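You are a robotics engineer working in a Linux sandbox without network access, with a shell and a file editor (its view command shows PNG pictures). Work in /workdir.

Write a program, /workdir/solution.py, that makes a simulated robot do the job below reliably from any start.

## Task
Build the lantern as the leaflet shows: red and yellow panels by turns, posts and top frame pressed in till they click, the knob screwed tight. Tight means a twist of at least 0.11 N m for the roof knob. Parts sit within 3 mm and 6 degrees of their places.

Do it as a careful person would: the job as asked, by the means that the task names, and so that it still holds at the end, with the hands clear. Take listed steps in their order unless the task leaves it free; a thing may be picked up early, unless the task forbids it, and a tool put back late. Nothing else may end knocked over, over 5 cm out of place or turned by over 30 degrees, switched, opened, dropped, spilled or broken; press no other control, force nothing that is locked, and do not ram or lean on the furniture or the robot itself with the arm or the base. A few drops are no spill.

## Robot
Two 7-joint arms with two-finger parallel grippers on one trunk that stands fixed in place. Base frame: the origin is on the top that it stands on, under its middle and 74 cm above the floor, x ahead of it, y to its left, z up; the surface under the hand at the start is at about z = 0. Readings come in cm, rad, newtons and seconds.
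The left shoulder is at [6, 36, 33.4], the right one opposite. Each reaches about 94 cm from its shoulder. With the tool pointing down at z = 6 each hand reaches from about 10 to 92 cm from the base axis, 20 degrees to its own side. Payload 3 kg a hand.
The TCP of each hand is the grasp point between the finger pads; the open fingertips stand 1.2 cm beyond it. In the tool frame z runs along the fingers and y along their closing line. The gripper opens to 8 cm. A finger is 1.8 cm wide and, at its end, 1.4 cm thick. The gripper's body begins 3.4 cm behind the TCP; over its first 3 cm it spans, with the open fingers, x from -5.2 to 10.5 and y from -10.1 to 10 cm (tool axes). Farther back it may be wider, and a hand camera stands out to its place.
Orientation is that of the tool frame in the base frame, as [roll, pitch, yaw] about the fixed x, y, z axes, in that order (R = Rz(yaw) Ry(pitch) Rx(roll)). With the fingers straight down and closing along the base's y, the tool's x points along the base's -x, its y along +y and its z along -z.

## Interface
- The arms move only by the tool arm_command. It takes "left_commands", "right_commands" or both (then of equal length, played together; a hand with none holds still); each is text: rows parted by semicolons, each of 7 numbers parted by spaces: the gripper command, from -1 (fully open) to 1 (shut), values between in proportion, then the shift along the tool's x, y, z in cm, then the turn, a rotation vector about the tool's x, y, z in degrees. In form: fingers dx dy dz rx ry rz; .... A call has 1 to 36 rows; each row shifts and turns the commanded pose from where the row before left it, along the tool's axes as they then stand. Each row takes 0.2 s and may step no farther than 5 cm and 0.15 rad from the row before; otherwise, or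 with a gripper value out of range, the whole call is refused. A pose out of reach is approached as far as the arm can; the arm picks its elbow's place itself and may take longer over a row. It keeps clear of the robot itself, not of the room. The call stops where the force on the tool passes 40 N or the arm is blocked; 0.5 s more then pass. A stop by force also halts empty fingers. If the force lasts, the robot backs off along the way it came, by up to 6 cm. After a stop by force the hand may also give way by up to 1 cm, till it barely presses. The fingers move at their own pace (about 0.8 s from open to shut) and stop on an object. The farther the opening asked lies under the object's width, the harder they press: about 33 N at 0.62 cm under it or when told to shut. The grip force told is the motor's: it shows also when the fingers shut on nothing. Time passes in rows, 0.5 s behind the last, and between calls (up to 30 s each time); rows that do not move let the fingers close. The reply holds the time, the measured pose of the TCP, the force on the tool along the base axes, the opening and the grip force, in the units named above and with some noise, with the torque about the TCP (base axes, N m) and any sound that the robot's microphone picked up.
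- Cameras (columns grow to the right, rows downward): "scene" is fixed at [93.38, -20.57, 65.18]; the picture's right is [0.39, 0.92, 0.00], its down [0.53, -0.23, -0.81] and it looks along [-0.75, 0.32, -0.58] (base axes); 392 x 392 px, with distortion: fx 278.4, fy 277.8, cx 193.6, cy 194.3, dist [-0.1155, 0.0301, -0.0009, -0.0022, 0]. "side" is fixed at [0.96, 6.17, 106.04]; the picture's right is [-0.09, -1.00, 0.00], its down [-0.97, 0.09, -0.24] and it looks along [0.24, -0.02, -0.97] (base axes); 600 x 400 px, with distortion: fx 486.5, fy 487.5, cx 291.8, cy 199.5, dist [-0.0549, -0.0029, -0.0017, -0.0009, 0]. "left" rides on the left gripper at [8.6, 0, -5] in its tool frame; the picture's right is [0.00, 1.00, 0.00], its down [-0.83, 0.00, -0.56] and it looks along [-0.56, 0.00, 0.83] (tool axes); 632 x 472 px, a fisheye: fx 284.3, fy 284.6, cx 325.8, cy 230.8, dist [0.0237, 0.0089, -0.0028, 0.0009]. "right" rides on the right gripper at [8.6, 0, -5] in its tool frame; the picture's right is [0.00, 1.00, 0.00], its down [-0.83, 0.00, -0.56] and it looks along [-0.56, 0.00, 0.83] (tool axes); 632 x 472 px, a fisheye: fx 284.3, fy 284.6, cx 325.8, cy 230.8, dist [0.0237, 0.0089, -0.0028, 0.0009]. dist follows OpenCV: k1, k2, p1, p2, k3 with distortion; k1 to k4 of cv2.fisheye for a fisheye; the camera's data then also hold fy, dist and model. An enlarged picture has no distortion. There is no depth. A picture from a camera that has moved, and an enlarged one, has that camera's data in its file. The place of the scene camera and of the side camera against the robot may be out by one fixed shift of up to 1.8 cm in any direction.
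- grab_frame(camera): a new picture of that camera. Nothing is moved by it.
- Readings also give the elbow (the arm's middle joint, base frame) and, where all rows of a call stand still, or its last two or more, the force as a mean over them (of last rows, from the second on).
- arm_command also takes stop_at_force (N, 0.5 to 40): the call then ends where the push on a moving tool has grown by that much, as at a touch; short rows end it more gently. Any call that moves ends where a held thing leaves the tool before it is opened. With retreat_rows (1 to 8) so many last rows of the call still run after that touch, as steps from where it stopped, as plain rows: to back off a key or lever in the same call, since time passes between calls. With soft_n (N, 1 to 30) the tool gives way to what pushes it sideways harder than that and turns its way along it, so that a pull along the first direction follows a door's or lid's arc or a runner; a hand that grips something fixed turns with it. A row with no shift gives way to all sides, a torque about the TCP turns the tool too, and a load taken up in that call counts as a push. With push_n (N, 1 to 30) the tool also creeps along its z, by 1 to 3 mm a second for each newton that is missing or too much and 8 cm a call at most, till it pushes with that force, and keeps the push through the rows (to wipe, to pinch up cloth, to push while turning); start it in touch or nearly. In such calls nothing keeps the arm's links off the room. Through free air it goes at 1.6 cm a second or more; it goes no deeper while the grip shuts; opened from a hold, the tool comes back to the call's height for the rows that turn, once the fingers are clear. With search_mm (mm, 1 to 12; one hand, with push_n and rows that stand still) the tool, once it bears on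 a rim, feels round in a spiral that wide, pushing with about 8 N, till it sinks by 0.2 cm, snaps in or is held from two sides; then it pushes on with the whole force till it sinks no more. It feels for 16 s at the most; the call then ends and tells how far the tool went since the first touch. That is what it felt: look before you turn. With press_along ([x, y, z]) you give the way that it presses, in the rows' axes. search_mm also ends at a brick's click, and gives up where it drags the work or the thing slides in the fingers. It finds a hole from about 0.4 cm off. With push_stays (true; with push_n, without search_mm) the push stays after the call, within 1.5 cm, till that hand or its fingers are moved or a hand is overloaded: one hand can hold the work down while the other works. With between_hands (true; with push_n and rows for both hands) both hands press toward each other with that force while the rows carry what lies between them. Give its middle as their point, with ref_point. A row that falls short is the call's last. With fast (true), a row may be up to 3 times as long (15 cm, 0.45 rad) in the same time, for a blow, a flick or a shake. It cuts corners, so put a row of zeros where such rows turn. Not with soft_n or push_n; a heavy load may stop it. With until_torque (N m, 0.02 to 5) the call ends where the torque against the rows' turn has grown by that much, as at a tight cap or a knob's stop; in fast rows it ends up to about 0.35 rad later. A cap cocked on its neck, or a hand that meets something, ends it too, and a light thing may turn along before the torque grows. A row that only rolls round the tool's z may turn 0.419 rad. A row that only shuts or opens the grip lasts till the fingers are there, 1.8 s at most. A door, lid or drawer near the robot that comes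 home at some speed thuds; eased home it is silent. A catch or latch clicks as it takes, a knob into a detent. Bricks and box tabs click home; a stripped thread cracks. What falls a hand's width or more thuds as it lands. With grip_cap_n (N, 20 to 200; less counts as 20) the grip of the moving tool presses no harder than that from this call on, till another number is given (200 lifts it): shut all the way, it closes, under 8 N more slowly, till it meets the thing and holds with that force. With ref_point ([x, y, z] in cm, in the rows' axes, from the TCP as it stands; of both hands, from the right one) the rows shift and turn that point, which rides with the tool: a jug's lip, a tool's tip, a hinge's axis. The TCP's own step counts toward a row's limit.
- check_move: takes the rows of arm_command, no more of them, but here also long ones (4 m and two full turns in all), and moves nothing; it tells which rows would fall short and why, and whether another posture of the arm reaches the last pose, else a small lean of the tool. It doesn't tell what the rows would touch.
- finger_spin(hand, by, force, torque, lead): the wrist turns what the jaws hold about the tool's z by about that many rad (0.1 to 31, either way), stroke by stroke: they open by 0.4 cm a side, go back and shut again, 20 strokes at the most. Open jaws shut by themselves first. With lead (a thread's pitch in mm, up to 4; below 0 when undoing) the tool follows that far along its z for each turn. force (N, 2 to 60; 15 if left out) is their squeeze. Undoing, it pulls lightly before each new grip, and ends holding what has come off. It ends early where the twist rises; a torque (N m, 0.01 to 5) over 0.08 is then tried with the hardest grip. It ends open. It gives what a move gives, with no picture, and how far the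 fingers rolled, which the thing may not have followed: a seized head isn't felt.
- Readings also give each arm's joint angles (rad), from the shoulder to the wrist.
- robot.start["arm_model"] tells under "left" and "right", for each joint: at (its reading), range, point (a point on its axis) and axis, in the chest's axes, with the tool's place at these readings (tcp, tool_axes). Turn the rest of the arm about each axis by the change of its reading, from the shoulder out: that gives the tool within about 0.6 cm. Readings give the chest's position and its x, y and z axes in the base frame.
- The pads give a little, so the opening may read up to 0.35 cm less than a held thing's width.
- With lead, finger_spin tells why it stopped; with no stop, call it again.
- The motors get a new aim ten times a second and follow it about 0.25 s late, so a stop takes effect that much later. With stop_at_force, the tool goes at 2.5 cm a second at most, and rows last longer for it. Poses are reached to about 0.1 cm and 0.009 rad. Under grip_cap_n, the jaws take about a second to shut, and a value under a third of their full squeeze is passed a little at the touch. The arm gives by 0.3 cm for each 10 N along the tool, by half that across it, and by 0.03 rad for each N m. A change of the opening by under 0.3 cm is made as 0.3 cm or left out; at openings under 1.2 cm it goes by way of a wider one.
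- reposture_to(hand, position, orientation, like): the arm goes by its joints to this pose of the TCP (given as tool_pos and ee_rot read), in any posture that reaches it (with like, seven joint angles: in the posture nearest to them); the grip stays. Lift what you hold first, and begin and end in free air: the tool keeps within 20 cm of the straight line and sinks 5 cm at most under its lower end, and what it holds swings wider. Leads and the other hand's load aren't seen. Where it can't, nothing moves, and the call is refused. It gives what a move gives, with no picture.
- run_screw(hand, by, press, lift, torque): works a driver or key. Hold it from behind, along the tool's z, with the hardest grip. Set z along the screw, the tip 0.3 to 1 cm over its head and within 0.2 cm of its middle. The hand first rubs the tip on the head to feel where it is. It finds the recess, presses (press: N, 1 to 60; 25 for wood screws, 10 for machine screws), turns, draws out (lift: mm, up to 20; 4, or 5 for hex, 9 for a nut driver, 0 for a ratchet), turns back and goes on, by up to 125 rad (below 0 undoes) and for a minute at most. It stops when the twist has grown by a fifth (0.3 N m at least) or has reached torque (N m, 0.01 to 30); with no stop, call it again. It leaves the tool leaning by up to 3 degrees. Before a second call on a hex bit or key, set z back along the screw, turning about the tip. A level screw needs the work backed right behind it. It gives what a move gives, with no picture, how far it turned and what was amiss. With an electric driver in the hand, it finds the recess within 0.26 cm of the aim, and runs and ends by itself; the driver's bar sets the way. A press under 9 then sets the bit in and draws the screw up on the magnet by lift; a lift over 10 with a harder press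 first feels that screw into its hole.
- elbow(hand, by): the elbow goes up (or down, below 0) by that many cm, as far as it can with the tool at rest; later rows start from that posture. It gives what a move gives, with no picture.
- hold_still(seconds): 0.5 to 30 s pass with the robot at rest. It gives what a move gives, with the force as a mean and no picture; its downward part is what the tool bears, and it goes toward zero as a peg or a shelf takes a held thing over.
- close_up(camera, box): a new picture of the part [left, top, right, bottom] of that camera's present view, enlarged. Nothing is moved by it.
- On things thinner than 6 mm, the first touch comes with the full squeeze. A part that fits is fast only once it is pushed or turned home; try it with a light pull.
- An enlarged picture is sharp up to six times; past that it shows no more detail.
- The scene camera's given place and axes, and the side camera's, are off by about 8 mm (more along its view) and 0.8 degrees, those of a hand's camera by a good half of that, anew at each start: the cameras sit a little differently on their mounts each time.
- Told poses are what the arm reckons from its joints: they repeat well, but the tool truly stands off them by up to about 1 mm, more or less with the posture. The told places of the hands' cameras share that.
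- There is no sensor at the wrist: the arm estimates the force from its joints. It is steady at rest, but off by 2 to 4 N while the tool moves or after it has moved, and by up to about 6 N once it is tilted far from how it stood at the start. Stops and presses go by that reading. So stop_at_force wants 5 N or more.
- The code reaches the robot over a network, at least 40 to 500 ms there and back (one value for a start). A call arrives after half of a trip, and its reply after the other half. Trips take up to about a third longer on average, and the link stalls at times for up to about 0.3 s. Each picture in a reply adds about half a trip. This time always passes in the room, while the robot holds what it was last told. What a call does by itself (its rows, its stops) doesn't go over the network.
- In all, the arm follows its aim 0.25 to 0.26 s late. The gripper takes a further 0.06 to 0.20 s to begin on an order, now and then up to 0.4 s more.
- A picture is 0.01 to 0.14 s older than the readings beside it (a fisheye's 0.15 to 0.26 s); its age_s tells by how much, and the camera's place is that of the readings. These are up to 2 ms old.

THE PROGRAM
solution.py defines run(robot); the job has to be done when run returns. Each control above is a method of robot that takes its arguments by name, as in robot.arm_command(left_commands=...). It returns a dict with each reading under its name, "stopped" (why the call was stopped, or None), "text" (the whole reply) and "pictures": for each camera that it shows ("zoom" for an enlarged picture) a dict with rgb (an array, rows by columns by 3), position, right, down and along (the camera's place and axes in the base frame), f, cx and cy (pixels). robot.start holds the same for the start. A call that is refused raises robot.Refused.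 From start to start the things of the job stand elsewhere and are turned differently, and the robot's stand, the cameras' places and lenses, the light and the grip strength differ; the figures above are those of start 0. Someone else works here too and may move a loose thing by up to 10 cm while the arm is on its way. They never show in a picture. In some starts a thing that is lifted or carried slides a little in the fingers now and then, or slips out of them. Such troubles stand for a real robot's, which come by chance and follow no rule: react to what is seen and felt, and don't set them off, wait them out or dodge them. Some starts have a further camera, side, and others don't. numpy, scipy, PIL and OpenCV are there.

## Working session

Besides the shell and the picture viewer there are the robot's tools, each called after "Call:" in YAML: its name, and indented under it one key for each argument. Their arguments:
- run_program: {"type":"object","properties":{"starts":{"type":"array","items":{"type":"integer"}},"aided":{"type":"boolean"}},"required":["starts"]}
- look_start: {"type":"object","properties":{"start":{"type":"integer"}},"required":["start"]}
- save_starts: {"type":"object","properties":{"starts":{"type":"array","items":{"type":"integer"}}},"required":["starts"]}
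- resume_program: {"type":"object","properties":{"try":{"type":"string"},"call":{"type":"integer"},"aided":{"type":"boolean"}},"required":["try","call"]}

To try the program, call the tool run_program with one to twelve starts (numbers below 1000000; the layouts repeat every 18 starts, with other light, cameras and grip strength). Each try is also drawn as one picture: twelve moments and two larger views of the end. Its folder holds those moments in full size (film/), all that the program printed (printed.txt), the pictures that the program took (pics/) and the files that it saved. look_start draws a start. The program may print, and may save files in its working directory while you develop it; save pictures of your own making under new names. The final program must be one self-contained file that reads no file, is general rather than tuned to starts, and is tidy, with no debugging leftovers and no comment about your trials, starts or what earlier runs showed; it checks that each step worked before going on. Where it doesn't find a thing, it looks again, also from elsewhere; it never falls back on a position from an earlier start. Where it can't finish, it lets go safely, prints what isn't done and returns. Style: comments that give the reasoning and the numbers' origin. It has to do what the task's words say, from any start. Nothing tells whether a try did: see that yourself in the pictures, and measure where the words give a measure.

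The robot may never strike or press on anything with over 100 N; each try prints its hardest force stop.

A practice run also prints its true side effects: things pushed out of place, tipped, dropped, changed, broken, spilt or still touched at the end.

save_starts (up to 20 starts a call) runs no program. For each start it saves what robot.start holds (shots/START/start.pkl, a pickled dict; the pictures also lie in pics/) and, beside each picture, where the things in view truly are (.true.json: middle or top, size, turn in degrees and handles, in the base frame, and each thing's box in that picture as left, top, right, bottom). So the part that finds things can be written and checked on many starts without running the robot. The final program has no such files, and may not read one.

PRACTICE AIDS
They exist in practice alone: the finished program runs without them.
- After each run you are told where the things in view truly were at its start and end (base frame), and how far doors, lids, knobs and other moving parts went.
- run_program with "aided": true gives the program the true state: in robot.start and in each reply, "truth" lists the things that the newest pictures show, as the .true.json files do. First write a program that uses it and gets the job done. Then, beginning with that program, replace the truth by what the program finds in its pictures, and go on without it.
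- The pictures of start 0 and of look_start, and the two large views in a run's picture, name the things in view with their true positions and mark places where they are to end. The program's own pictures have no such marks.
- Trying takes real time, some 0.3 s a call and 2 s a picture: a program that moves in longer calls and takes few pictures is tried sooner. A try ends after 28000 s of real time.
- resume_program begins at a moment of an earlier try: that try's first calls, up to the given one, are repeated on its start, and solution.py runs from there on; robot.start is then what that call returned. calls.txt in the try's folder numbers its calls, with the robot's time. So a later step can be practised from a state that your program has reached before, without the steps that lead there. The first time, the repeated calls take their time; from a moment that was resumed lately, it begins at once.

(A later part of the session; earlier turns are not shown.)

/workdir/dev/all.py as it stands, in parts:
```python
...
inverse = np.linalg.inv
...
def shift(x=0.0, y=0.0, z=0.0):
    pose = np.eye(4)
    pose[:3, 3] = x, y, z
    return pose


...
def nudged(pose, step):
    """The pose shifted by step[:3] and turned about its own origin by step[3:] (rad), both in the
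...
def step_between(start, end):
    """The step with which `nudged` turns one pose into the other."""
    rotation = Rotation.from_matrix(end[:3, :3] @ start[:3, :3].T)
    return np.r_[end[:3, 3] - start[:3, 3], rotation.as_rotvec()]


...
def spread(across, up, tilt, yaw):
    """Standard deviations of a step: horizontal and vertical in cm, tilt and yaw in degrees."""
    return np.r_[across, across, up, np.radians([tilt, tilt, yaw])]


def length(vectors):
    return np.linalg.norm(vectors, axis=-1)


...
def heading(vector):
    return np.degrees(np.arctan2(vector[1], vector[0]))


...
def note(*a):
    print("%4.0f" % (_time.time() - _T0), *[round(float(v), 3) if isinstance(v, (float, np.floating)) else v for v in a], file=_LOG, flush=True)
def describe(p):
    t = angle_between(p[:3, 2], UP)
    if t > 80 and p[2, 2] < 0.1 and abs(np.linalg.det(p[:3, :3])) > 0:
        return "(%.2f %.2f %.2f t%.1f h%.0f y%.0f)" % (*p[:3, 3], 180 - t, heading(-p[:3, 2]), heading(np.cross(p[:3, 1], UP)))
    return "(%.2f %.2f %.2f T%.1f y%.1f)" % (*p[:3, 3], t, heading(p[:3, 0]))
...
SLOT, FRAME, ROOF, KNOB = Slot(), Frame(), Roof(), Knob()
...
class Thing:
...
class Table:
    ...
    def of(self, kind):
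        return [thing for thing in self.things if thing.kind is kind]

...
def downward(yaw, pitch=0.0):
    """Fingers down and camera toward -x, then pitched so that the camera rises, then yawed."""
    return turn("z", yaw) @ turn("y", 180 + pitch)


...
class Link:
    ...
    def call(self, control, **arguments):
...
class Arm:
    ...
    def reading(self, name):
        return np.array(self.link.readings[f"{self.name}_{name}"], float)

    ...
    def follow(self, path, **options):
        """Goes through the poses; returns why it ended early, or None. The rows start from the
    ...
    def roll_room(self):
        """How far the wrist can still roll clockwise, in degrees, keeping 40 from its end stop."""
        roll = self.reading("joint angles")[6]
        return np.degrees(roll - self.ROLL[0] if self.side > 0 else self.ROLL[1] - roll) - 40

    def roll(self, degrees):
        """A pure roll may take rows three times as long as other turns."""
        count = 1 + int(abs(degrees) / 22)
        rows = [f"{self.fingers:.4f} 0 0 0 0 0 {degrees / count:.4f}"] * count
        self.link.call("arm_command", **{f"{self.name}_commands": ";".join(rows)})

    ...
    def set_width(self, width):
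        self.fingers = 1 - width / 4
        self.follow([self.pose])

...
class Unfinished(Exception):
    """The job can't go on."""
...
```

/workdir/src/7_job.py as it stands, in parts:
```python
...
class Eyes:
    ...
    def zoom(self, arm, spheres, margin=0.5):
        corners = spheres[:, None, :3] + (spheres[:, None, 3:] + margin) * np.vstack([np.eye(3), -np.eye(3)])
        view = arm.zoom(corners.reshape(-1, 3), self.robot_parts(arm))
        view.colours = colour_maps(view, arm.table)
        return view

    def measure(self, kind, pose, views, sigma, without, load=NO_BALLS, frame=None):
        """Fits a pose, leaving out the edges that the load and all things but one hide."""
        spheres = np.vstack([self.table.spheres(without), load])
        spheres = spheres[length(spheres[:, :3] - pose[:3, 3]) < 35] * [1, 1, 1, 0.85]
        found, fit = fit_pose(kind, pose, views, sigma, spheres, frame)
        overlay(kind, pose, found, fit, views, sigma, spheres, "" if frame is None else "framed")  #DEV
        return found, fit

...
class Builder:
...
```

```bash
cd /workdir; d=$(ls -d runs/* | tail -1); grep -v "fit#\|truth" $d/log.txt | cut -c1-200 | sed -n '14,200p'
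```

```text
  33 travel left (27.43 5.58 22.82 t0.2 h-92 y2) [-0.22   0.006 -0.022  0.001 -0.004 -0.002] None via z23
  42 travel right (49.47 -7.01 38.16 t65.0 h-30 y-30) [ 0.033 -0.035  0.021  0.001 -0.004  0.001] None via z38
  53       lean [('blos', 0), ('fish', 0), ('blos', 0), ('fish', 0), ('blos', 0)] [([27.4, 5.7, 1.2], -88.0)]
  55       @ arm_ 1408.3 [27.37, 5.6, 21.06] F [-0.9, 1.4, 0.4] w2.48 P[ 0  0  0  0  ?  0] n6 B[27.4, 5.7] y-88 t0 R[27.5, 5.6, 15.9] K([27.4, 5.6, 21.5], 0)
  55     settle [ 0.123 -0.002  0.015 -0.002 -0.003 -0.003]
  57       @ arm_ 1409.6 [27.49, 5.57, 21.13] F [-1.5, 0.7, 2.1] w2.48 P[ 0  0  0  0  ?  0] n6 B[27.4, 5.7] y-88 t0 R[27.5, 5.6, 15.9] K([27.5, 5.5, 21.6], 1)
  57     settle [ 0.003  0.028 -0.055  0.004  0.009 -0.003]
  58       @ arm_ 1410.8 [27.53, 5.62, 21.11] F [-1.2, 0.3, -0.5] w2.48 P[ 0  0  0  0  ?  0] n6 B[27.4, 5.7] y-88 t0 R[27.5, 5.6, 15.9] K([27.5, 5.6, 21.6], 0)
  58     settle [-0.037 -0.022 -0.035 -0.001 -0.003  0.006]
  59       @ arm_ 1411.9 [27.54, 5.62, 21.02] F [-2.7, 0.8, 1.2] w2.48 P[ 0  0  0  0  ?  0] n6 B[27.4, 5.7] y-88 t0 R[27.5, 5.6, 15.9] K([27.5, 5.6, 21.5], 0)
  59     settle [-0.047 -0.022  0.055 -0.003 -0.003 -0.003]
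  61       @ arm_ 1413.3 [27.48, 5.58, 21.06] F [-1.9, 1.5, 0.2] w2.48 P[ 0  0  0  0  ?  0] n6 B[27.4, 5.7] y-88 t0 R[27.5, 5.6, 15.9] K([27.5, 5.6, 21.5], 0)
  62    ! 941 arm_command ['stopped in row 1 (left hand): the force on the tool changed by as much as was asked; the commanded pose now li']
  62       @ arm_ 1414.7 [27.43, 5.63, 20.24] F [-3.5, 2.0, -5.3] w2.48 P[ 0  0  0  0  ?  0] n6 B[27.4, 5.6] y-88 t0 R[27.5, 5.6, 16.0] K([27.4, 5.6, 20.8], 0)
  62  touch -0.075 [0. 0.] [-0.063  0.032] [-3.5  2.  -5.3]
  62  axis (27.41 5.57 18.77 T0.0 y0.0) goal (27.48 5.54 18.85 T0.2 y31.7)
  64   sight (27.63 5.53 18.79 T0.0 y-0.0) yaw 2 share 0.41 n20 tool [-0.198 -0.112  1.452]
  70       @ arm_ 1418.0 [27.54, 5.55, 20.27] F [-6.3, 3.7, 4.1] w2.48 P[+1  0  0 -1  ?  0] n6 B[27.5, 5.7] y-89 t0 R[27.6, 5.5, 16.0] K([27.5, 5.6, 20.8], 0)
  70  stroke 60.286 0.0 None (27.54 5.55 20.27 t0.2 h-178 y-59) [-0.22  0.32 -0.06] [-6.3  3.7  4.1]
  73       @ arm_ 1420.5 [27.49, 5.63, 20.25] F [-1.3, 0.3, -0.1] w3.38 P[ 0  0  0 -3  ?  0] n6 B[27.5, 5.7] y-89 t0 R[27.5, 5.6, 15.9] K([27.5, 5.7, 20.7], 0)
  75       @ arm_ 1422.6 [27.57, 5.51, 20.05] F [-1.6, 0.2, 0.6] w3.38 P[ 0  0  0 -3  ?  0] n6 B[27.5, 5.7] y-89 t0 R[27.5, 5.6, 15.9] K([27.5, 5.7, 20.7], 0)
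  76       @ arm_ 1423.6 [27.54, 5.53, 20.31] F [-1.8, 0.6, -0.9] w3.38 P[ 0  0  0 -3  ?  0] n6 B[27.5, 5.7] y-89 t0 R[27.5, 5.6, 15.9] K([27.5, 5.7, 20.7], 0)
  77   sight (27.43 5.63 18.80 T0.0 y-0.0) yaw 148 share 0.83 n39 tool [-0.15  -0.027  1.506]
  79       @ arm_ 1425.5 [27.57, 5.54, 20.29] F [-1.8, 0.0, 0.2] w3.38 P[ 0  0  0 -3  ?  0] n6 B[27.5, 5.7] y-89 t0 R[27.5, 5.6, 15.9] K([27.5, 5.7, 20.7], 0)
  80   sight (27.41 5.62 18.80 T0.0 y-0.0) yaw -152 share 0.80 n37 tool [-0.107 -0.147  1.489]
  81       @ arm_ 1427.3 [27.57, 5.53, 20.31] F [-2.4, -1.0, -0.1] w3.38 P[ 0  0  0 -3  ?  0] n6 B[27.5, 5.7] y-89 t0 R[27.5, 5.6, 15.9] K([27.5, 5.7, 20.7], 0)
  83   sight (27.43 5.59 18.79 T0.0 y0.0) yaw -92 share 0.96 n45 tool [ 0.053 -0.144  1.515]
  84       @ arm_ 1429.3 [27.55, 5.6, 20.28] F [-2.1, 0.1, 1.3] w3.38 P[ 0  0  0 -3  ?  0] n6 B[27.5, 5.7] y-89 t0 R[27.5, 5.6, 15.9] K([27.5, 5.7, 20.7], 0)
  85   sight (27.46 5.57 18.80 T0.0 y0.0) yaw -32 share 0.87 n40 tool [ 0.062 -0.082  1.478]
  86       @ arm_ 1431.2 [27.57, 5.58, 20.31] F [-2.1, 0.2, 0.4] w3.38 P[ 0  0  0 -3  ?  0] n6 B[27.5, 5.7] y-89 t0 R[27.5, 5.6, 15.9] K([27.5, 5.7, 20.7], 0)
  87   sight (27.48 5.61 18.80 T0.0 y0.0) yaw 28 share 0.77 n36 tool [0.079 0.072 1.505]
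  87  axis (27.45 5.61 18.80 T0.0 y0.0)
  88       @ arm_ 1432.7 [27.47, 5.52, 20.3] F [-0.9, 0.8, 1.1] w3.38 P[ 0  0  0 -3  ?  0] n6 B[27.5, 5.7] y-89 t0 R[27.5, 5.6, 15.9] K([27.5, 5.7, 20.7], 0)
  88    off [-0.024  0.088 -0.047 -0.    -0.003  0.009]
  88       @ arm_ 1433.7 [27.46, 5.64, 20.21] F [-1.7, 0.9, 1.2] w3.38 P[ 0  0  0 -3  ?  0] n6 B[27.5, 5.7] y-89 t0 R[27.5, 5.6, 15.9] K([27.5, 5.7, 20.7], 0)
  88    off [-0.014 -0.032  0.043  0.001 -0.001 -0.   ]
  90       @ arm_ 1434.9 [27.44, 5.68, 20.19] F [-3.4, 2.3, 1.1] w2.48 P[ 0  0  0 -3  ?  0] n6 B[27.5, 5.7] y-89 t0 R[27.5, 5.6, 15.9] K([27.5, 5.7, 20.7], 0)
  98    ! 959 arm_command ['stopped in row 5 (left hand): the torque grew by the amount asked; the commanded pose is now the measured one']
  98       @ arm_ 1437.1 [27.41, 5.68, 20.16] F [-0.8, 0.7, 1.0] w2.48 P[ 0  0  0 -3  ?  0] n6 B[27.5, 5.7] y-89 t0 R[27.5, 5.6, 15.9] K([27.5, 5.7, 20.7], 0)
  98  stroke 23.892 60.286 stopped in row 5 ( (27.41 5.68 20.16 t0.1 h-12 y5) [-0.28  0.1  -0.03] [-0.8  0.7  1. ]
 100       @ arm_ 1438.3 [27.41, 5.67, 20.16] F [-0.6, 1.0, 1.1] w3.38 P[ 0  0  0 -3  ?  0] n6 B[27.5, 5.7] y-89 t0 R[27.5, 5.6, 15.9] K([27.5, 5.7, 20.7], 0)
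 101   sight (27.48 5.59 18.79 T0.0 y0.0) yaw 4 share 0.89 n42 tool [-0.063 -0.084  1.368]
 102       @ arm_ 1440.0 [27.39, 5.67, 20.12] F [-2.1, 0.6, 0.2] w3.38 P[ 0  0  0 -3  ?  0] n6 B[27.5, 5.7] y-89 t0 R[27.5, 5.6, 15.9] K([27.5, 5.7, 20.7], 0)
 103   sight (27.47 5.58 18.79 T0.0 y-0.0) yaw 29 share 0.82 n36 tool [-0.028 -0.115  1.325]
 103  axis (27.47 5.59 18.79 T0.0 y0.0)
 104       @ arm_ 1441.5 [27.54, 5.6, 20.31] F [-3.2, 1.6, 0.0] w3.38 P[ 0  0  0 -3  ?  0] n6 B[27.5, 5.7] y-89 t0 R[27.5, 5.6, 15.9] K([27.5, 5.7, 20.7], 0)
 104    off [-0.069 -0.012 -0.063 -0.    -0.003  0.007]
 105       @ arm_ 1442.5 [27.42, 5.6, 20.2] F [-1.8, 1.2, -0.2] w3.38 P[ 0  0  0 -3  ?  0] n6 B[27.5, 5.7] y-89 t0 R[27.5, 5.6, 15.9] K([27.5, 5.7, 20.7], 0)
 105    off [ 0.051 -0.012  0.047  0.001 -0.002 -0.003]
 106       @ arm_ 1443.6 [27.41, 5.65, 20.18] F [-2.9, 2.6, 0.5] w2.52 P[ 0  0  0 -3  ?  0] n6 B[27.5, 5.7] y-89 t0 R[27.5, 5.6, 15.9] K([27.5, 5.7, 20.7], 0)
 127       @ arm_ 1456.6 [27.59, 5.35, 20.2] F [2.2, -1.7, 1.7] w2.52 P[-1 -5 +1 -4  ? +1] n5 B[27.7, 5.2] y-94 t1 R[27.6, 5.2, 16.0] K([27.5, 5.3, 20.7], 1)
 127  stroke 209.942 84.178 None (27.59 5.35 20.20 t0.5 h152 y179) [-0.14  0.08  0.04] [ 2.2 -1.7  1.7]
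 131       @ arm_ 1459.1 [27.66, 5.36, 20.14] F [-2.2, 0.3, 0.9] w3.32 P[ 0 -5  0 -4  ? +1] n5 B[27.7, 5.2] y-94 t0 R[27.7, 5.1, 15.9] K([27.7, 5.2, 20.7], 0)
 132   sight (27.56 5.19 18.73 T0.0 y0.0) yaw 179 share 0.51 n25 tool [-0.102  0.172  1.413]
 135       @ arm_ 1462.5 [27.45, 5.46, 20.08] F [-1.2, 0.8, 0.1] w3.32 P[ 0 -5  0 -4  ? +1] n6 B[27.7, 5.2] y-94 t0 R[27.7, 5.1, 15.9] K([27.7, 5.2, 20.7], 0)
 136   sight (27.68 5.16 18.73 T0.0 y0.0) yaw 29 share 0.71 n32 tool [-0.045 -0.373  1.345]
 136  axis (27.62 5.18 18.74 T0.0 y0.0)
 137       @ arm_ 1464.1 [27.68, 5.12, 20.16] F [-2.4, 2.4, -0.9] w3.32 P[ 0 -5  0 -4  ? +1] n5 B[27.7, 5.2] y-94 t0 R[27.7, 5.1, 15.9] K([27.7, 5.2, 20.7], 0)
 137    off [-0.062  0.055  0.028 -0.002  0.005  0.009]
 137       @ arm_ 1465.1 [27.55, 5.2, 20.28] F [-1.6, 2.0, -1.7] w3.32 P[ 0 -5  0 -4  ? +1] n5 B[27.7, 5.2] y-94 t0 R[27.7, 5.1, 15.9] K([27.7, 5.2, 20.7], 0)
 137    off [ 0.068 -0.025 -0.092  0.008 -0.001 -0.   ]
 138       @ arm_ 1466.3 [27.55, 5.18, 20.27] F [-0.8, 0.7, -1.4] w2.52 P[ 0 -5  0 -4  ? +1] n5 B[27.7, 5.2] y-94 t0 R[27.7, 5.1, 15.9] K([27.6, 5.2, 20.7], 0)
 142    ! 975 arm_command ['stopped in row 5 (left hand): the torque grew by the amount asked; the commanded pose is now the measured one']
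 142       @ arm_ 1468.4 [27.54, 5.21, 20.26] F [-1.2, 0.0, -1.1] w2.52 P[ 0 -5  0 -4  ? +1] n5 B[27.6, 5.2] y-94 t0 R[27.7, 5.1, 15.9] K([27.6, 5.2, 20.7], 0)
 142  stroke 22.689 294.12 stopped in row 5 ( (27.54 5.21 20.26 t0.5 h59 y6) [-0.18  0.09 -0.03] [-1.2  0.  -1.1]
 144       @ arm_ 1470.2 [27.54, 5.21, 20.26] F [-1.1, 0.2, -1.0] w3.32 P[ 0 -5  0 -5  ? +1] n5 B[27.6, 5.2] y-94 t0 R[27.7, 5.1, 15.9] K([27.6, 5.2, 20.7], 0)
 145   sight (27.69 5.14 18.73 T0.0 y0.0) yaw 6 share 0.89 n41 tool [-0.149 -0.077  1.527]
 146       @ arm_ 1472.0 [27.58, 5.25, 20.23] F [-1.9, 0.8, 0.4] w3.32 P[ 0 -5  0 -5  ? +1] n5 B[27.6, 5.2] y-94 t0 R[27.7, 5.1, 15.9] K([27.6, 5.2, 20.7], 0)
 148   sight (27.64 5.14 18.73 T0.0 y0.0) yaw 29 share 0.80 n37 tool [-0.01  -0.115  1.502]
 148  axis (27.67 5.14 18.73 T0.0 y0.0)
 148       @ arm_ 1473.5 [27.62, 5.05, 20.21] F [-2.9, 2.2, 0.9] w3.32 P[ 0 -5  0 -5  ? +1] n5 B[27.6, 5.2] y-94 t0 R[27.7, 5.1, 15.9] K([27.6, 5.2, 20.7], 0)
 148    off [ 0.046  0.091 -0.028 -0.001 -0.005  0.005]
 149       @ arm_ 1474.5 [27.68, 5.21, 20.21] F [-1.8, 1.0, -0.7] w3.32 P[ 0 -5  0 -5  ? +1] n5 B[27.6, 5.2] y-94 t0 R[27.7, 5.1, 15.9] K([27.6, 5.2, 20.7], 0)
 149    off [-0.014 -0.069 -0.028 -0.004  0.004  0.007]
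 151       @ arm_ 1475.8 [27.67, 5.22, 20.2] F [-2.5, 2.5, -0.8] w2.52 P[ 0 -5  0 -5  ? +1] n5 B[27.7, 5.2] y-94 t0 R[27.7, 5.1, 15.9] K([27.7, 5.2, 20.7], 0)
 187       @ arm_ 1483.6 [27.9, 5.02, 20.17] F [0.9, 1.6, 1.5] w2.52 P[ 0 -5  0 -5  ? +2] n5 B[28.1, 5.0] y-98 t0 R[28.0, 4.9, 16.0] K([27.9, 5.0, 20.7], 1)
 187  stroke 209.77 316.81 None (27.90 5.02 20.17 t0.4 h61 y179) [-0.19  0.01 -0.04] [0.9 1.6 1.5]
 191       @ arm_ 1485.1 [27.74, 4.97, 20.06] F [-1.9, 1.5, 0.6] w3.32 P[ 0  0  0 -5  ? +2] n5 B[28.1, 5.0] y-98 t0 R[28.1, 4.9, 15.9] K([28.1, 5.0, 20.6], 0)
 192   sight (27.83 4.94 18.66 T0.0 y0.0) yaw 179 share 0.35 n17 tool [0.094 0.019 1.402]
 194       @ arm_ 1488.4 [27.74, 5.07, 20.02] F [-1.8, 1.3, 1.1] w3.32 P[ 0  0  0 -5  ? +2] n5 B[28.1, 5.0] y-98 t0 R[28.1, 4.9, 15.9] K([28.1, 5.0, 20.6], 0)
 196   sight (28.03 4.86 18.68 T0.0 y0.0) yaw 30 share 0.68 n30 tool [-0.155 -0.318  1.336]
```

```bash
cd /workdir; cp dev/bench.txt /tmp/b1.py; cat >> /tmp/b1.py <<'EOF'

def _screw(self, way):
    arm, turned, firm = way.arm, 0.0, 0
    thing = self.table.of(KNOB)[0]
    knob = Thing(KNOB, shift(*(arm.pose @ way.hold)[:3, 3]))
    note(" axis", describe(knob.pose), "goal", describe(way.goal))
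    def yaw(): return heading(-arm.pose[:3, 0])
    def sight():
        view = self.eyes.zoom(arm, knob.spheres)
        pose, fit = self.eyes.measure(KNOB, knob.pose, [view], spread(0.15, 0.03, 0.05, 0.05), thing)
        note("  sight", describe(pose), "yaw %.0f" % yaw(), "share %.2f n%d" % (fit.share, fit.count), "tool", (inverse(arm.pose) @ pose)[:3, 3])
        return pose[:3, 3]
    def stroke(degrees, **options):
        before = yaw(); n = int(degrees / 7)
        rows = ["1 0 0 0 0 0 0"] * 4 + ["1 0 0 0 0 0 7"] * n
        reply = self.link.call("arm_command", **{f"{arm.name}_commands": ";".join(rows)}, **options)
        stopped = reply["stopped"]
        gained = (before - yaw() + 10) % 360 - 10
        note(" stroke", gained, turned, stopped and stopped[:18], describe(arm.pose), arm.reading("wrist_torque"), arm.reading("contact_force"), options)
        return gained, stopped
    gained, _ = stroke(min(30, arm.roll_room()), push_n=20, soft_n=5); turned += gained
    knob.pose[2, 3] = (arm.pose @ way.hold)[2, 3]
    height = arm.pose[2, 3]
    for k in range(5):
        arm.set_width(way.width + 0.8)
        arm.roll(arm.roll_room() - 210)
        arm.follow([shift(*knob.pose[:2, 3], height - turned / 3600) @ downward(yaw())])
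        knob.pose[:2, 3] = sight()[:2]
        tool = shift(*knob.pose[:2, 3], height - turned / 3600) @ downward(yaw())
        for _ in range(4):
            e = step_between(arm.pose, tool); note("   off", e)
            if length(e[:2]) < 0.04 and length(e[3:5]) < 0.004: break
            arm.follow([nudged(arm.pose, 0.7 * e)])
        arm.set_width(0)
        gained, stopped = stroke(210, push_n=20, **({"soft_n": 5} if k in (0, 1, 4) else {})); turned += gained
        knob.pose[2, 3] -= gained / 3600
    arm.set_width(way.width + 0.8)
    raise Unfinished("end of test")
Builder.screw = _screw
EOF
python3 dev/build.py resume 039_start117 895 /tmp/b1.py
```

```text
2641 lines
```

Call:
resume_program:
  try: "039_start117"
  call: 895
  aided: true

```text
start 117: the program ran to its end; ended at 1504 s after 86 calls; force stops 0; side effects: none; picture: runs/044_start117/film.png
truly, at the start (base frame, cm): lantern base middle [27.5, 5.7, 1.2], turned -88.0 degrees; candle holder middle [9.4, 20.1, 1.4], turned -74.0 degrees; battery candle middle [12.9, -0.9, 3.5], turned -32.0 degrees; fish panel middle [19.4, 40.5, 6.1], turned -90.0 degrees; blossom panel middle [28.1, 40.5, 6.1], turned -90.0 degrees; fish panel middle [23.6, 40.5, 6.1], turned -90.0 degrees; blossom panel middle [32.3, 40.5, 6.1], turned -90.0 degrees; fish panel middle [36.5, 40.5, 6.1], turned -90.0 degrees; blossom panel middle [40.4, 40.5, 6.1], turned -90.0 degrees; lantern roof middle [31.5, -17.2, 2.9], turned -90.0 degrees; lantern post middle [17.5, -31.5, 6.7], turned -90.0 degrees; lantern post middle [21.7, -31.5, 6.7], turned -90.0 degrees; lantern post middle [25.9, -31.5, 6.7], turned -90.0 degrees; lantern post middle [30.1, -31.5, 6.7], turned -90.0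 degrees; lantern post middle [34.3, -31.5, 6.7], turned -90.0 degrees; lantern post middle [38.5, -31.5, 6.7], turned -90.0 degrees
truly, at the end (base frame, cm): lantern base middle [27.7, 5.5, 1.2], turned -88.0 degrees; blossom panel middle [25.2, 9.6, 6.7], turned -148.0 degrees; fish panel middle [30.2, 10.0, 6.7], turned -29.0 degrees; blossom panel middle [25.2, 0.9, 6.7], turned -29.0 degrees; fish panel middle [30.4, 1.0, 6.7], turned 31.0 degrees; blossom panel middle [32.9, 5.6, 6.7], turned -88.0 degrees; lantern roof middle [27.7, 5.5, 15.9], turned 98.0 degrees; lantern post middle [27.5, 11.5, 7.3], turned -132.0 degrees; lantern post middle [22.6, 2.3, 7.3], turned 167.0 degrees; lantern post middle [32.8, 8.6, 7.3], turned 77.0 degrees; lantern post middle [32.9, 2.6, 7.3], turned 167.0 degrees; lantern post middle [27.8, -0.5, 7.3], turned -57.0 degrees; top frame middle [27.7, 5.5, 15.8], turned -149.0 degrees; roof knob middle [27.7, 5.5, 20.4], turned -1.0 degrees; lantern leaflet middle [54.8, 6.2, 13.3], turned -88.0 degrees; panel tray middle [30.0, 30.8, 1.1], turned -90.0 degrees
Stopped end of test
P[ 0  0  0 -4  ?  0] n6 B[27.7, 5.5] y-88 t0 R[27.7, 5.5, 15.9] K([27.7, 5.5, 20.4], 0)
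```

```bash
cd /workdir; d=$(ls -d runs/* | tail -1); grep -v "fit#\|truth" $d/log.txt | cut -c1-200 | sed -n '14,200p'
```

```text
  42 travel left (27.39 5.57 22.85 t0.2 h-92 y2) [ 0.11  -0.005  0.285 -0.002 -0.002  0.003] None via z23
  46       lean [('blos', 0), ('fish', 0), ('blos', 0), ('fish', 0), ('blos', 0)] [([27.4, 5.7, 1.2], -88.0)]
  48       @ arm_ 1403.2 [27.42, 5.57, 21.07] F [-1.9, 0.2, 1.1] w2.52 P[ 0  0  0  0  ?  0] n6 B[27.4, 5.7] y-88 t0 R[27.5, 5.6, 15.9] K([27.5, 5.5, 21.5], 1)
  48     settle [ 0.02   0.039  0.003 -0.002  0.     0.003]
  49       @ arm_ 1404.4 [27.41, 5.58, 21.09] F [-2.7, 0.4, 0.6] w2.52 P[ 0  0  0  0  ?  0] n6 B[27.4, 5.7] y-88 t0 R[27.5, 5.6, 15.9] K([27.5, 5.6, 21.5], 1)
  49     settle [ 0.03   0.029 -0.017 -0.002 -0.002 -0.006]
  50       @ arm_ 1405.5 [27.49, 5.61, 21.07] F [-3.9, 1.0, 0.1] w2.52 P[ 0  0  0  0  ?  0] n6 B[27.4, 5.7] y-88 t0 R[27.5, 5.6, 15.9] K([27.6, 5.6, 21.5], 0)
  50     settle [-0.05  -0.001  0.003  0.     0.     0.002]
  51       @ arm_ 1406.8 [27.43, 5.61, 21.08] F [-2.9, 1.6, 1.0] w2.52 P[ 0  0  0  0  ?  0] n6 B[27.4, 5.7] y-88 t0 R[27.5, 5.6, 15.9] K([27.5, 5.6, 21.5], 0)
  51     settle [ 0.01  -0.001 -0.007  0.     0.     0.002]
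  53    ! 932 arm_command ['stopped in row 1 (left hand): the force on the tool changed by as much as was asked; the commanded pose now li']
  53       @ arm_ 1408.1 [27.42, 5.63, 20.52] F [-3.2, 1.2, 1.4] w2.52 P[ 0  0  0  0  ?  0] n6 B[27.4, 5.7] y-88 t0 R[27.5, 5.6, 15.9] K([27.5, 5.6, 21.0], 0)
  53  touch 0.207 [0. 0.] [-0.02   0.021] [-3.2  1.2  1.4]
  53  axis (27.49 5.55 19.08 T0.0 y0.0) goal (27.51 5.53 18.87 T0.2 y-133.3)
  58       @ arm_ 1410.5 [27.39, 5.7, 20.19] F [-5.2, 4.0, 20.0] w2.52 P[ 0  0  0  0  ?  0] n6 B[27.4, 5.7] y-88 t0 R[27.5, 5.6, 15.9] K([27.4, 5.7, 20.7], 0)
  58  stroke 27.684 0.0 None (27.39 5.70 20.19 t0.2 h126 y-26) [-0.19 -0.02  0.08] [-5.2  4.  20. ] {'push_n': 20, 'soft_n': 5}
  60       @ arm_ 1412.5 [27.39, 5.7, 20.19] F [-1.4, 2.0, 1.4] w3.32 P[ 0  0  0  0  ?  0] n6 B[27.4, 5.7] y-88 t0 R[27.5, 5.6, 15.9] K([27.4, 5.7, 20.7], 0)
  61       @ arm_ 1413.7 [27.32, 5.76, 19.57] F [-1.8, 0.1, 1.0] w3.32 P[ 0  0  0  0  ?  0] n6 B[27.4, 5.7] y-88 t0 R[27.5, 5.6, 15.9] K([27.4, 5.7, 20.7], 0)
  62       @ arm_ 1414.7 [27.5, 5.57, 20.2] F [-4.0, 2.0, -1.8] w3.32 P[ 0  0  0  0  ?  0] n6 B[27.4, 5.7] y-88 t0 R[27.5, 5.6, 15.9] K([27.4, 5.7, 20.7], 0)
  63   sight (27.50 5.57 18.75 T0.0 y-0.0) yaw -4 share 0.84 n41 tool [0.005 0.006 1.448]
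  63    off [ 0.     0.    -0.018  0.004  0.004  0.   ]
  64       @ arm_ 1416.1 [27.49, 5.58, 20.17] F [-4.1, 2.2, -1.9] w3.32 P[ 0  0  0  0  ?  0] n6 B[27.4, 5.7] y-88 t0 R[27.5, 5.6, 15.9] K([27.4, 5.7, 20.7], 0)
  64    off [ 0.01  -0.01   0.012  0.004  0.004  0.   ]
  64       @ arm_ 1417.1 [27.5, 5.56, 20.17] F [-4.0, 1.3, -1.5] w3.32 P[ 0  0  0  0  ?  0] n6 B[27.4, 5.7] y-88 t0 R[27.5, 5.6, 15.9] K([27.4, 5.7, 20.7], 0)
  64    off [ 0.     0.01   0.012 -0.005  0.    -0.   ]
  65       @ arm_ 1418.1 [27.49, 5.57, 20.17] F [-3.8, 1.2, -1.4] w3.32 P[ 0  0  0  0  ?  0] n6 B[27.4, 5.7] y-88 t0 R[27.5, 5.6, 15.9] K([27.4, 5.7, 20.7], 0)
  65    off [ 0.01   0.     0.012 -0.005  0.    -0.   ]
  66       @ arm_ 1419.0 [27.5, 5.59, 20.16] F [-2.6, 0.8, -1.7] w3.32 P[ 0  0  0  0  ?  0] n6 B[27.4, 5.7] y-88 t0 R[27.5, 5.6, 15.9] K([27.4, 5.7, 20.7], 0)
  68       @ arm_ 1420.3 [27.51, 5.65, 20.15] F [-2.1, 3.7, -1.1] w2.48 P[ 0  0  0  0  ?  0] n6 B[27.4, 5.7] y-88 t0 R[27.5, 5.6, 15.9] K([27.4, 5.6, 20.7], 0)
  88       @ arm_ 1427.8 [27.37, 5.67, 19.98] F [-4.7, 4.0, 19.2] w2.46 P[ 0  0  0  0  ?  0] n6 B[27.5, 5.6] y-88 t0 R[27.5, 5.6, 15.9] K([27.5, 5.6, 20.7], 0)
  88  stroke 210.218 27.684 None (27.37 5.67 19.98 t0.1 h-46 y146) [-0.03 -0.1  -0.13] [-4.7  4.  19.2] {'push_n': 20, 'soft_n': 5}
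  91       @ arm_ 1429.4 [27.37, 5.67, 19.98] F [-1.9, -1.3, -1.1] w3.36 P[ 0  0  0  0  ?  0] n6 B[27.5, 5.6] y-88 t0 R[27.5, 5.6, 15.9] K([27.5, 5.6, 20.7], 0)
  93       @ arm_ 1432.2 [27.36, 5.8, 19.22] F [-2.0, 0.9, 0.1] w3.36 P[ 0  0  0  0  ?  0] n6 B[27.5, 5.6] y-88 t0 R[27.5, 5.7, 15.9] K([27.5, 5.6, 20.7], 0)
  94       @ arm_ 1433.2 [27.46, 5.49, 20.18] F [-3.4, 1.4, -1.2] w3.36 P[ 0  0  0  0  ?  0] n6 B[27.5, 5.6] y-88 t0 R[27.5, 5.7, 15.9] K([27.5, 5.6, 20.7], 0)
  95   sight (27.49 5.55 18.70 T0.0 y-0.0) yaw -15 share 0.82 n37 tool [-0.013  0.06   1.484]
  95    off [ 0.025  0.06  -0.056 -0.004 -0.002  0.   ]
  96       @ arm_ 1434.7 [27.53, 5.57, 20.09] F [-3.6, 1.1, -0.5] w3.36 P[ 0  0  0  0  ?  0] n6 B[27.5, 5.6] y-88 t0 R[27.5, 5.7, 15.9] K([27.5, 5.6, 20.7], 0)
  96    off [-0.045 -0.02   0.034  0.004  0.001  0.   ]
  97       @ arm_ 1435.8 [27.45, 5.53, 20.12] F [-3.1, 1.6, -0.1] w3.36 P[ 0  0  0  0  ?  0] n6 B[27.5, 5.6] y-88 t0 R[27.5, 5.7, 15.9] K([27.5, 5.6, 20.7], 0)
  97    off [0.035 0.02  0.004 0.004 0.001 0.   ]
  97       @ arm_ 1436.8 [27.51, 5.53, 20.12] F [-3.4, 0.9, -0.7] w3.36 P[ 0  0  0  0  ?  0] n6 B[27.5, 5.6] y-88 t0 R[27.5, 5.7, 15.9] K([27.5, 5.6, 20.7], 0)
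  97    off [-0.025  0.02   0.004 -0.005 -0.003 -0.002]
  98       @ arm_ 1437.8 [27.5, 5.55, 20.11] F [-3.5, 1.1, -0.6] w3.36 P[ 0  0  0  0  ?  0] n6 B[27.5, 5.6] y-88 t0 R[27.5, 5.7, 15.9] K([27.5, 5.6, 20.7], 0)
  99       @ arm_ 1439.0 [27.5, 5.65, 20.1] F [-3.0, 2.6, -0.9] w2.52 P[ 0  0  0  0  ?  0] n6 B[27.5, 5.6] y-88 t0 R[27.5, 5.7, 15.9] K([27.5, 5.6, 20.7], 0)
 118       @ arm_ 1446.5 [27.4, 5.69, 19.94] F [-5.6, 0.9, 18.6] w2.52 P[ 0  0  0  0  ?  0] n6 B[27.5, 5.6] y-88 t0 R[27.5, 5.6, 15.9] K([27.5, 5.6, 20.6], 0)
 118  stroke 209.703 237.903 None (27.40 5.69 19.94 t0.3 h-95 y135) [-0.27  0.16 -0.02] [-5.6  0.9 18.6] {'push_n': 20, 'soft_n': 5}
 121       @ arm_ 1448.6 [27.4, 5.69, 19.94] F [-1.8, 0.5, -0.5] w3.32 P[ 0  0  0  0  ?  0] n6 B[27.5, 5.6] y-88 t0 R[27.5, 5.6, 15.9] K([27.5, 5.6, 20.6], 0)
 125       @ arm_ 1451.4 [27.41, 5.81, 19.1] F [-2.9, 0.3, 0.1] w3.32 P[ 0  0  0  0  ?  0] n6 B[27.5, 5.6] y-88 t0 R[27.5, 5.7, 15.9] K([27.5, 5.6, 20.6], 0)
 126       @ arm_ 1452.4 [27.41, 5.53, 20.1] F [-2.2, 0.2, -1.0] w3.32 P[ 0  0  0  0  ?  0] n6 B[27.5, 5.6] y-88 t0 R[27.5, 5.7, 15.9] K([27.5, 5.6, 20.6], 0)
 128   sight (27.55 5.53 18.65 T0.0 y-0.0) yaw -16 share 0.80 n39 tool [-0.133  0.048  1.454]
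 128    off [ 0.142  0.004 -0.034  0.004  0.001  0.   ]
 128       @ arm_ 1453.9 [27.49, 5.6, 20.09] F [-2.7, 0.6, -0.9] w3.32 P[ 0  0  0  0  ?  0] n6 B[27.5, 5.6] y-88 t0 R[27.5, 5.7, 15.9] K([27.5, 5.6, 20.6], 0)
 128    off [ 0.062 -0.066 -0.024  0.003 -0.001 -0.   ]
 129       @ arm_ 1454.8 [27.55, 5.49, 20.04] F [-3.3, 0.9, -0.2] w3.32 P[ 0  0  0  0  ?  0] n6 B[27.5, 5.6] y-88 t0 R[27.5, 5.7, 15.9] K([27.5, 5.6, 20.6], 0)
 129    off [0.002 0.044 0.026 0.004 0.001 0.   ]
 130       @ arm_ 1455.8 [27.55, 5.48, 20.05] F [-4.2, 1.6, 0.1] w3.32 P[ 0  0  0  0  ?  0] n6 B[27.5, 5.6] y-88 t0 R[27.5, 5.7, 15.9] K([27.5, 5.6, 20.6], 0)
 130    off [ 0.002  0.054  0.016 -0.005 -0.003  0.   ]
 130       @ arm_ 1456.8 [27.61, 5.63, 20.01] F [-4.4, 0.8, 0.3] w3.32 P[ 0  0  0  0  ?  0] n6 B[27.5, 5.6] y-88 t0 R[27.5, 5.7, 15.9] K([27.5, 5.6, 20.6], 0)
 135       @ arm_ 1458.8 [27.59, 5.6, 20.0] F [-2.5, 0.3, 0.1] w2.52 P[ 0  0  0  0  ?  0] n6 B[27.5, 5.6] y-88 t0 R[27.5, 5.7, 15.9] K([27.5, 5.6, 20.6], 0)
 167       @ arm_ 1466.3 [27.56, 5.58, 19.91] F [-8.1, 9.9, 18.2] w2.52 P[+1  0  0 -2  ?  0] n6 B[27.6, 5.6] y-88 t0 R[27.7, 5.6, 16.0] K([27.7, 5.4, 20.6], 0)
 167  stroke 209.588 447.605 None (27.56 5.58 19.91 t0.1 h118 y134) [-0.29  0.03 -0.03] [-8.1  9.9 18.2] {'push_n': 20}
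 175       @ arm_ 1470.1 [27.5, 5.66, 19.74] F [-1.8, 1.1, -0.3] w3.32 P[ 0  0  0 -2  ?  0] n6 B[27.6, 5.6] y-88 t0 R[27.6, 5.6, 15.9] K([27.6, 5.6, 20.6], 0)
 179       @ arm_ 1472.8 [27.6, 5.61, 19.02] F [-2.0, 0.9, 1.7] w3.32 P[ 0  0  0 -2  ?  0] n6 B[27.6, 5.6] y-88 t0 R[27.6, 5.6, 15.9] K([27.6, 5.6, 20.6], 0)
 182       @ arm_ 1474.0 [27.6, 5.48, 20.09] F [-2.2, 0.9, -1.8] w3.32 P[ 0  0  0 -2  ?  0] n6 B[27.6, 5.6] y-88 t0 R[27.6, 5.6, 15.9] K([27.6, 5.6, 20.6], 0)
 183   sight (27.60 5.48 18.58 T0.0 y-0.0) yaw -16 share 0.79 n38 tool [-0.003  0.006  1.506]
 183    off [-0.     0.001 -0.083  0.003 -0.003 -0.   ]
 183       @ arm_ 1475.5 [27.59, 5.51, 19.95] F [-1.9, 1.5, -0.1] w3.32 P[ 0  0  0 -2  ?  0] n6 B[27.6, 5.6] y-88 t0 R[27.6, 5.6, 15.9] K([27.6, 5.6, 20.6], 0)
 183    off [ 0.01  -0.029  0.057  0.002 -0.005 -0.   ]
 184       @ arm_ 1476.4 [27.56, 5.49, 20.07] F [-2.2, 0.5, -0.4] w3.32 P[ 0  0  0 -2  ?  0] n6 B[27.6, 5.6] y-88 t0 R[27.6, 5.6, 15.9] K([27.6, 5.6, 20.6], 0)
 184    off [ 0.04  -0.009 -0.063 -0.001  0.003 -0.003]
 185       @ arm_ 1477.4 [27.56, 5.48, 19.95] F [-3.0, 0.5, -0.1] w3.32 P[ 0  0  0 -2  ?  0] n6 B[27.6, 5.6] y-88 t0 R[27.6, 5.6, 15.9] K([27.6, 5.6, 20.6], 0)
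 185    off [ 0.04   0.001  0.057 -0.002  0.004 -0.001]
 186       @ arm_ 1478.8 [27.58, 5.53, 19.93] F [-2.1, 2.1, -0.1] w2.52 P[ 0  0  0 -3  ?  0] n6 B[27.6, 5.5] y-88 t0 R[27.6, 5.6, 15.9] K([27.6, 5.5, 20.6], 0)
 205       @ arm_ 1486.4 [27.59, 5.52, 19.8] F [-7.0, 6.8, 18.9] w2.50 P[ 0  0  0 -4  ?  0] n6 B[27.6, 5.5] y-88 t0 R[27.6, 5.5, 15.9] K([27.6, 5.5, 20.5], 0)
 205  stroke 209.76 657.193 None (27.59 5.52 19.80 t0.2 h156 y134) [-0.22  0.02 -0.04] [-7.   6.8 18.9] {'push_n': 20}
 207       @ arm_ 1488.4 [27.59, 5.53, 19.79] F [-2.0, 0.3, 0.2] w3.40 P[ 0  0  0 -4  ?  0] n6 B[27.6, 5.5] y-88 t0 R[27.6, 5.5, 15.9] K([27.6, 5.5, 20.5], 0)
 209       @ arm_ 1491.1 [27.56, 5.47, 19.06] F [-1.4, 0.7, -0.6] w3.40 P[ 0  0  0 -4  ?  0] n6 B[27.6, 5.5] y-88 t0 R[27.6, 5.5, 15.9] K([27.6, 5.5, 20.5], 0)
 209       @ arm_ 1492.1 [27.56, 5.51, 19.98] F [-2.5, 0.7, -0.4] w3.40 P[ 0  0  0 -4  ?  0] n6 B[27.6, 5.5] y-88 t0 R[27.6, 5.5, 15.9] K([27.6, 5.5, 20.5], 0)
 210   sight (27.70 5.41 18.53 T0.0 y-0.0) yaw -16 share 0.76 n37 tool [-0.163 -0.061  1.448]
 210    off [ 0.141 -0.101 -0.031 -0.002  0.    -0.   ]
 211       @ arm_ 1493.6 [27.7, 5.42, 19.95] F [-3.1, 0.5, -0.9] w3.40 P[ 0  0  0 -4  ?  0] n6 B[27.6, 5.5] y-88 t0 R[27.6, 5.5, 15.9] K([27.6, 5.5, 20.5], 0)
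 211    off [ 0.001 -0.011 -0.001 -0.002 -0.001  0.   ]
 213       @ arm_ 1494.7 [27.7, 5.47, 19.93] F [-2.8, 2.3, -0.7] w2.52 P[ 0  0  0 -4  ?  0] n6 B[27.6, 5.5] y-88 t0 R[27.6, 5.5, 15.9] K([27.6, 5.5, 20.5], 0)
 230       @ arm_ 1502.3 [27.55, 5.58, 19.66] F [-4.6, 4.4, 17.1] w2.48 P[ 0  0  0 -4  ?  0] n6 B[27.7, 5.5] y-88 t0 R[27.7, 5.5, 15.9] K([27.7, 5.5, 20.4], 0)
 230  stroke 209.874 866.953 None (27.55 5.58 19.66 t0.5 h144 y134) [-0.34 -0.04  0.03] [-4.6  4.4 17.1] {'push_n': 20, 'soft_n': 5}
 233       @ arm_ 1503.9 [27.55, 5.59, 19.65] F [-1.1, 1.1, 0.1] w3.38 P[ 0  0  0 -4  ?  0] n6 B[27.7, 5.5] y-88 t0 R[27.7, 5.5, 15.9] K([27.7, 5.5, 20.4], 0)
```

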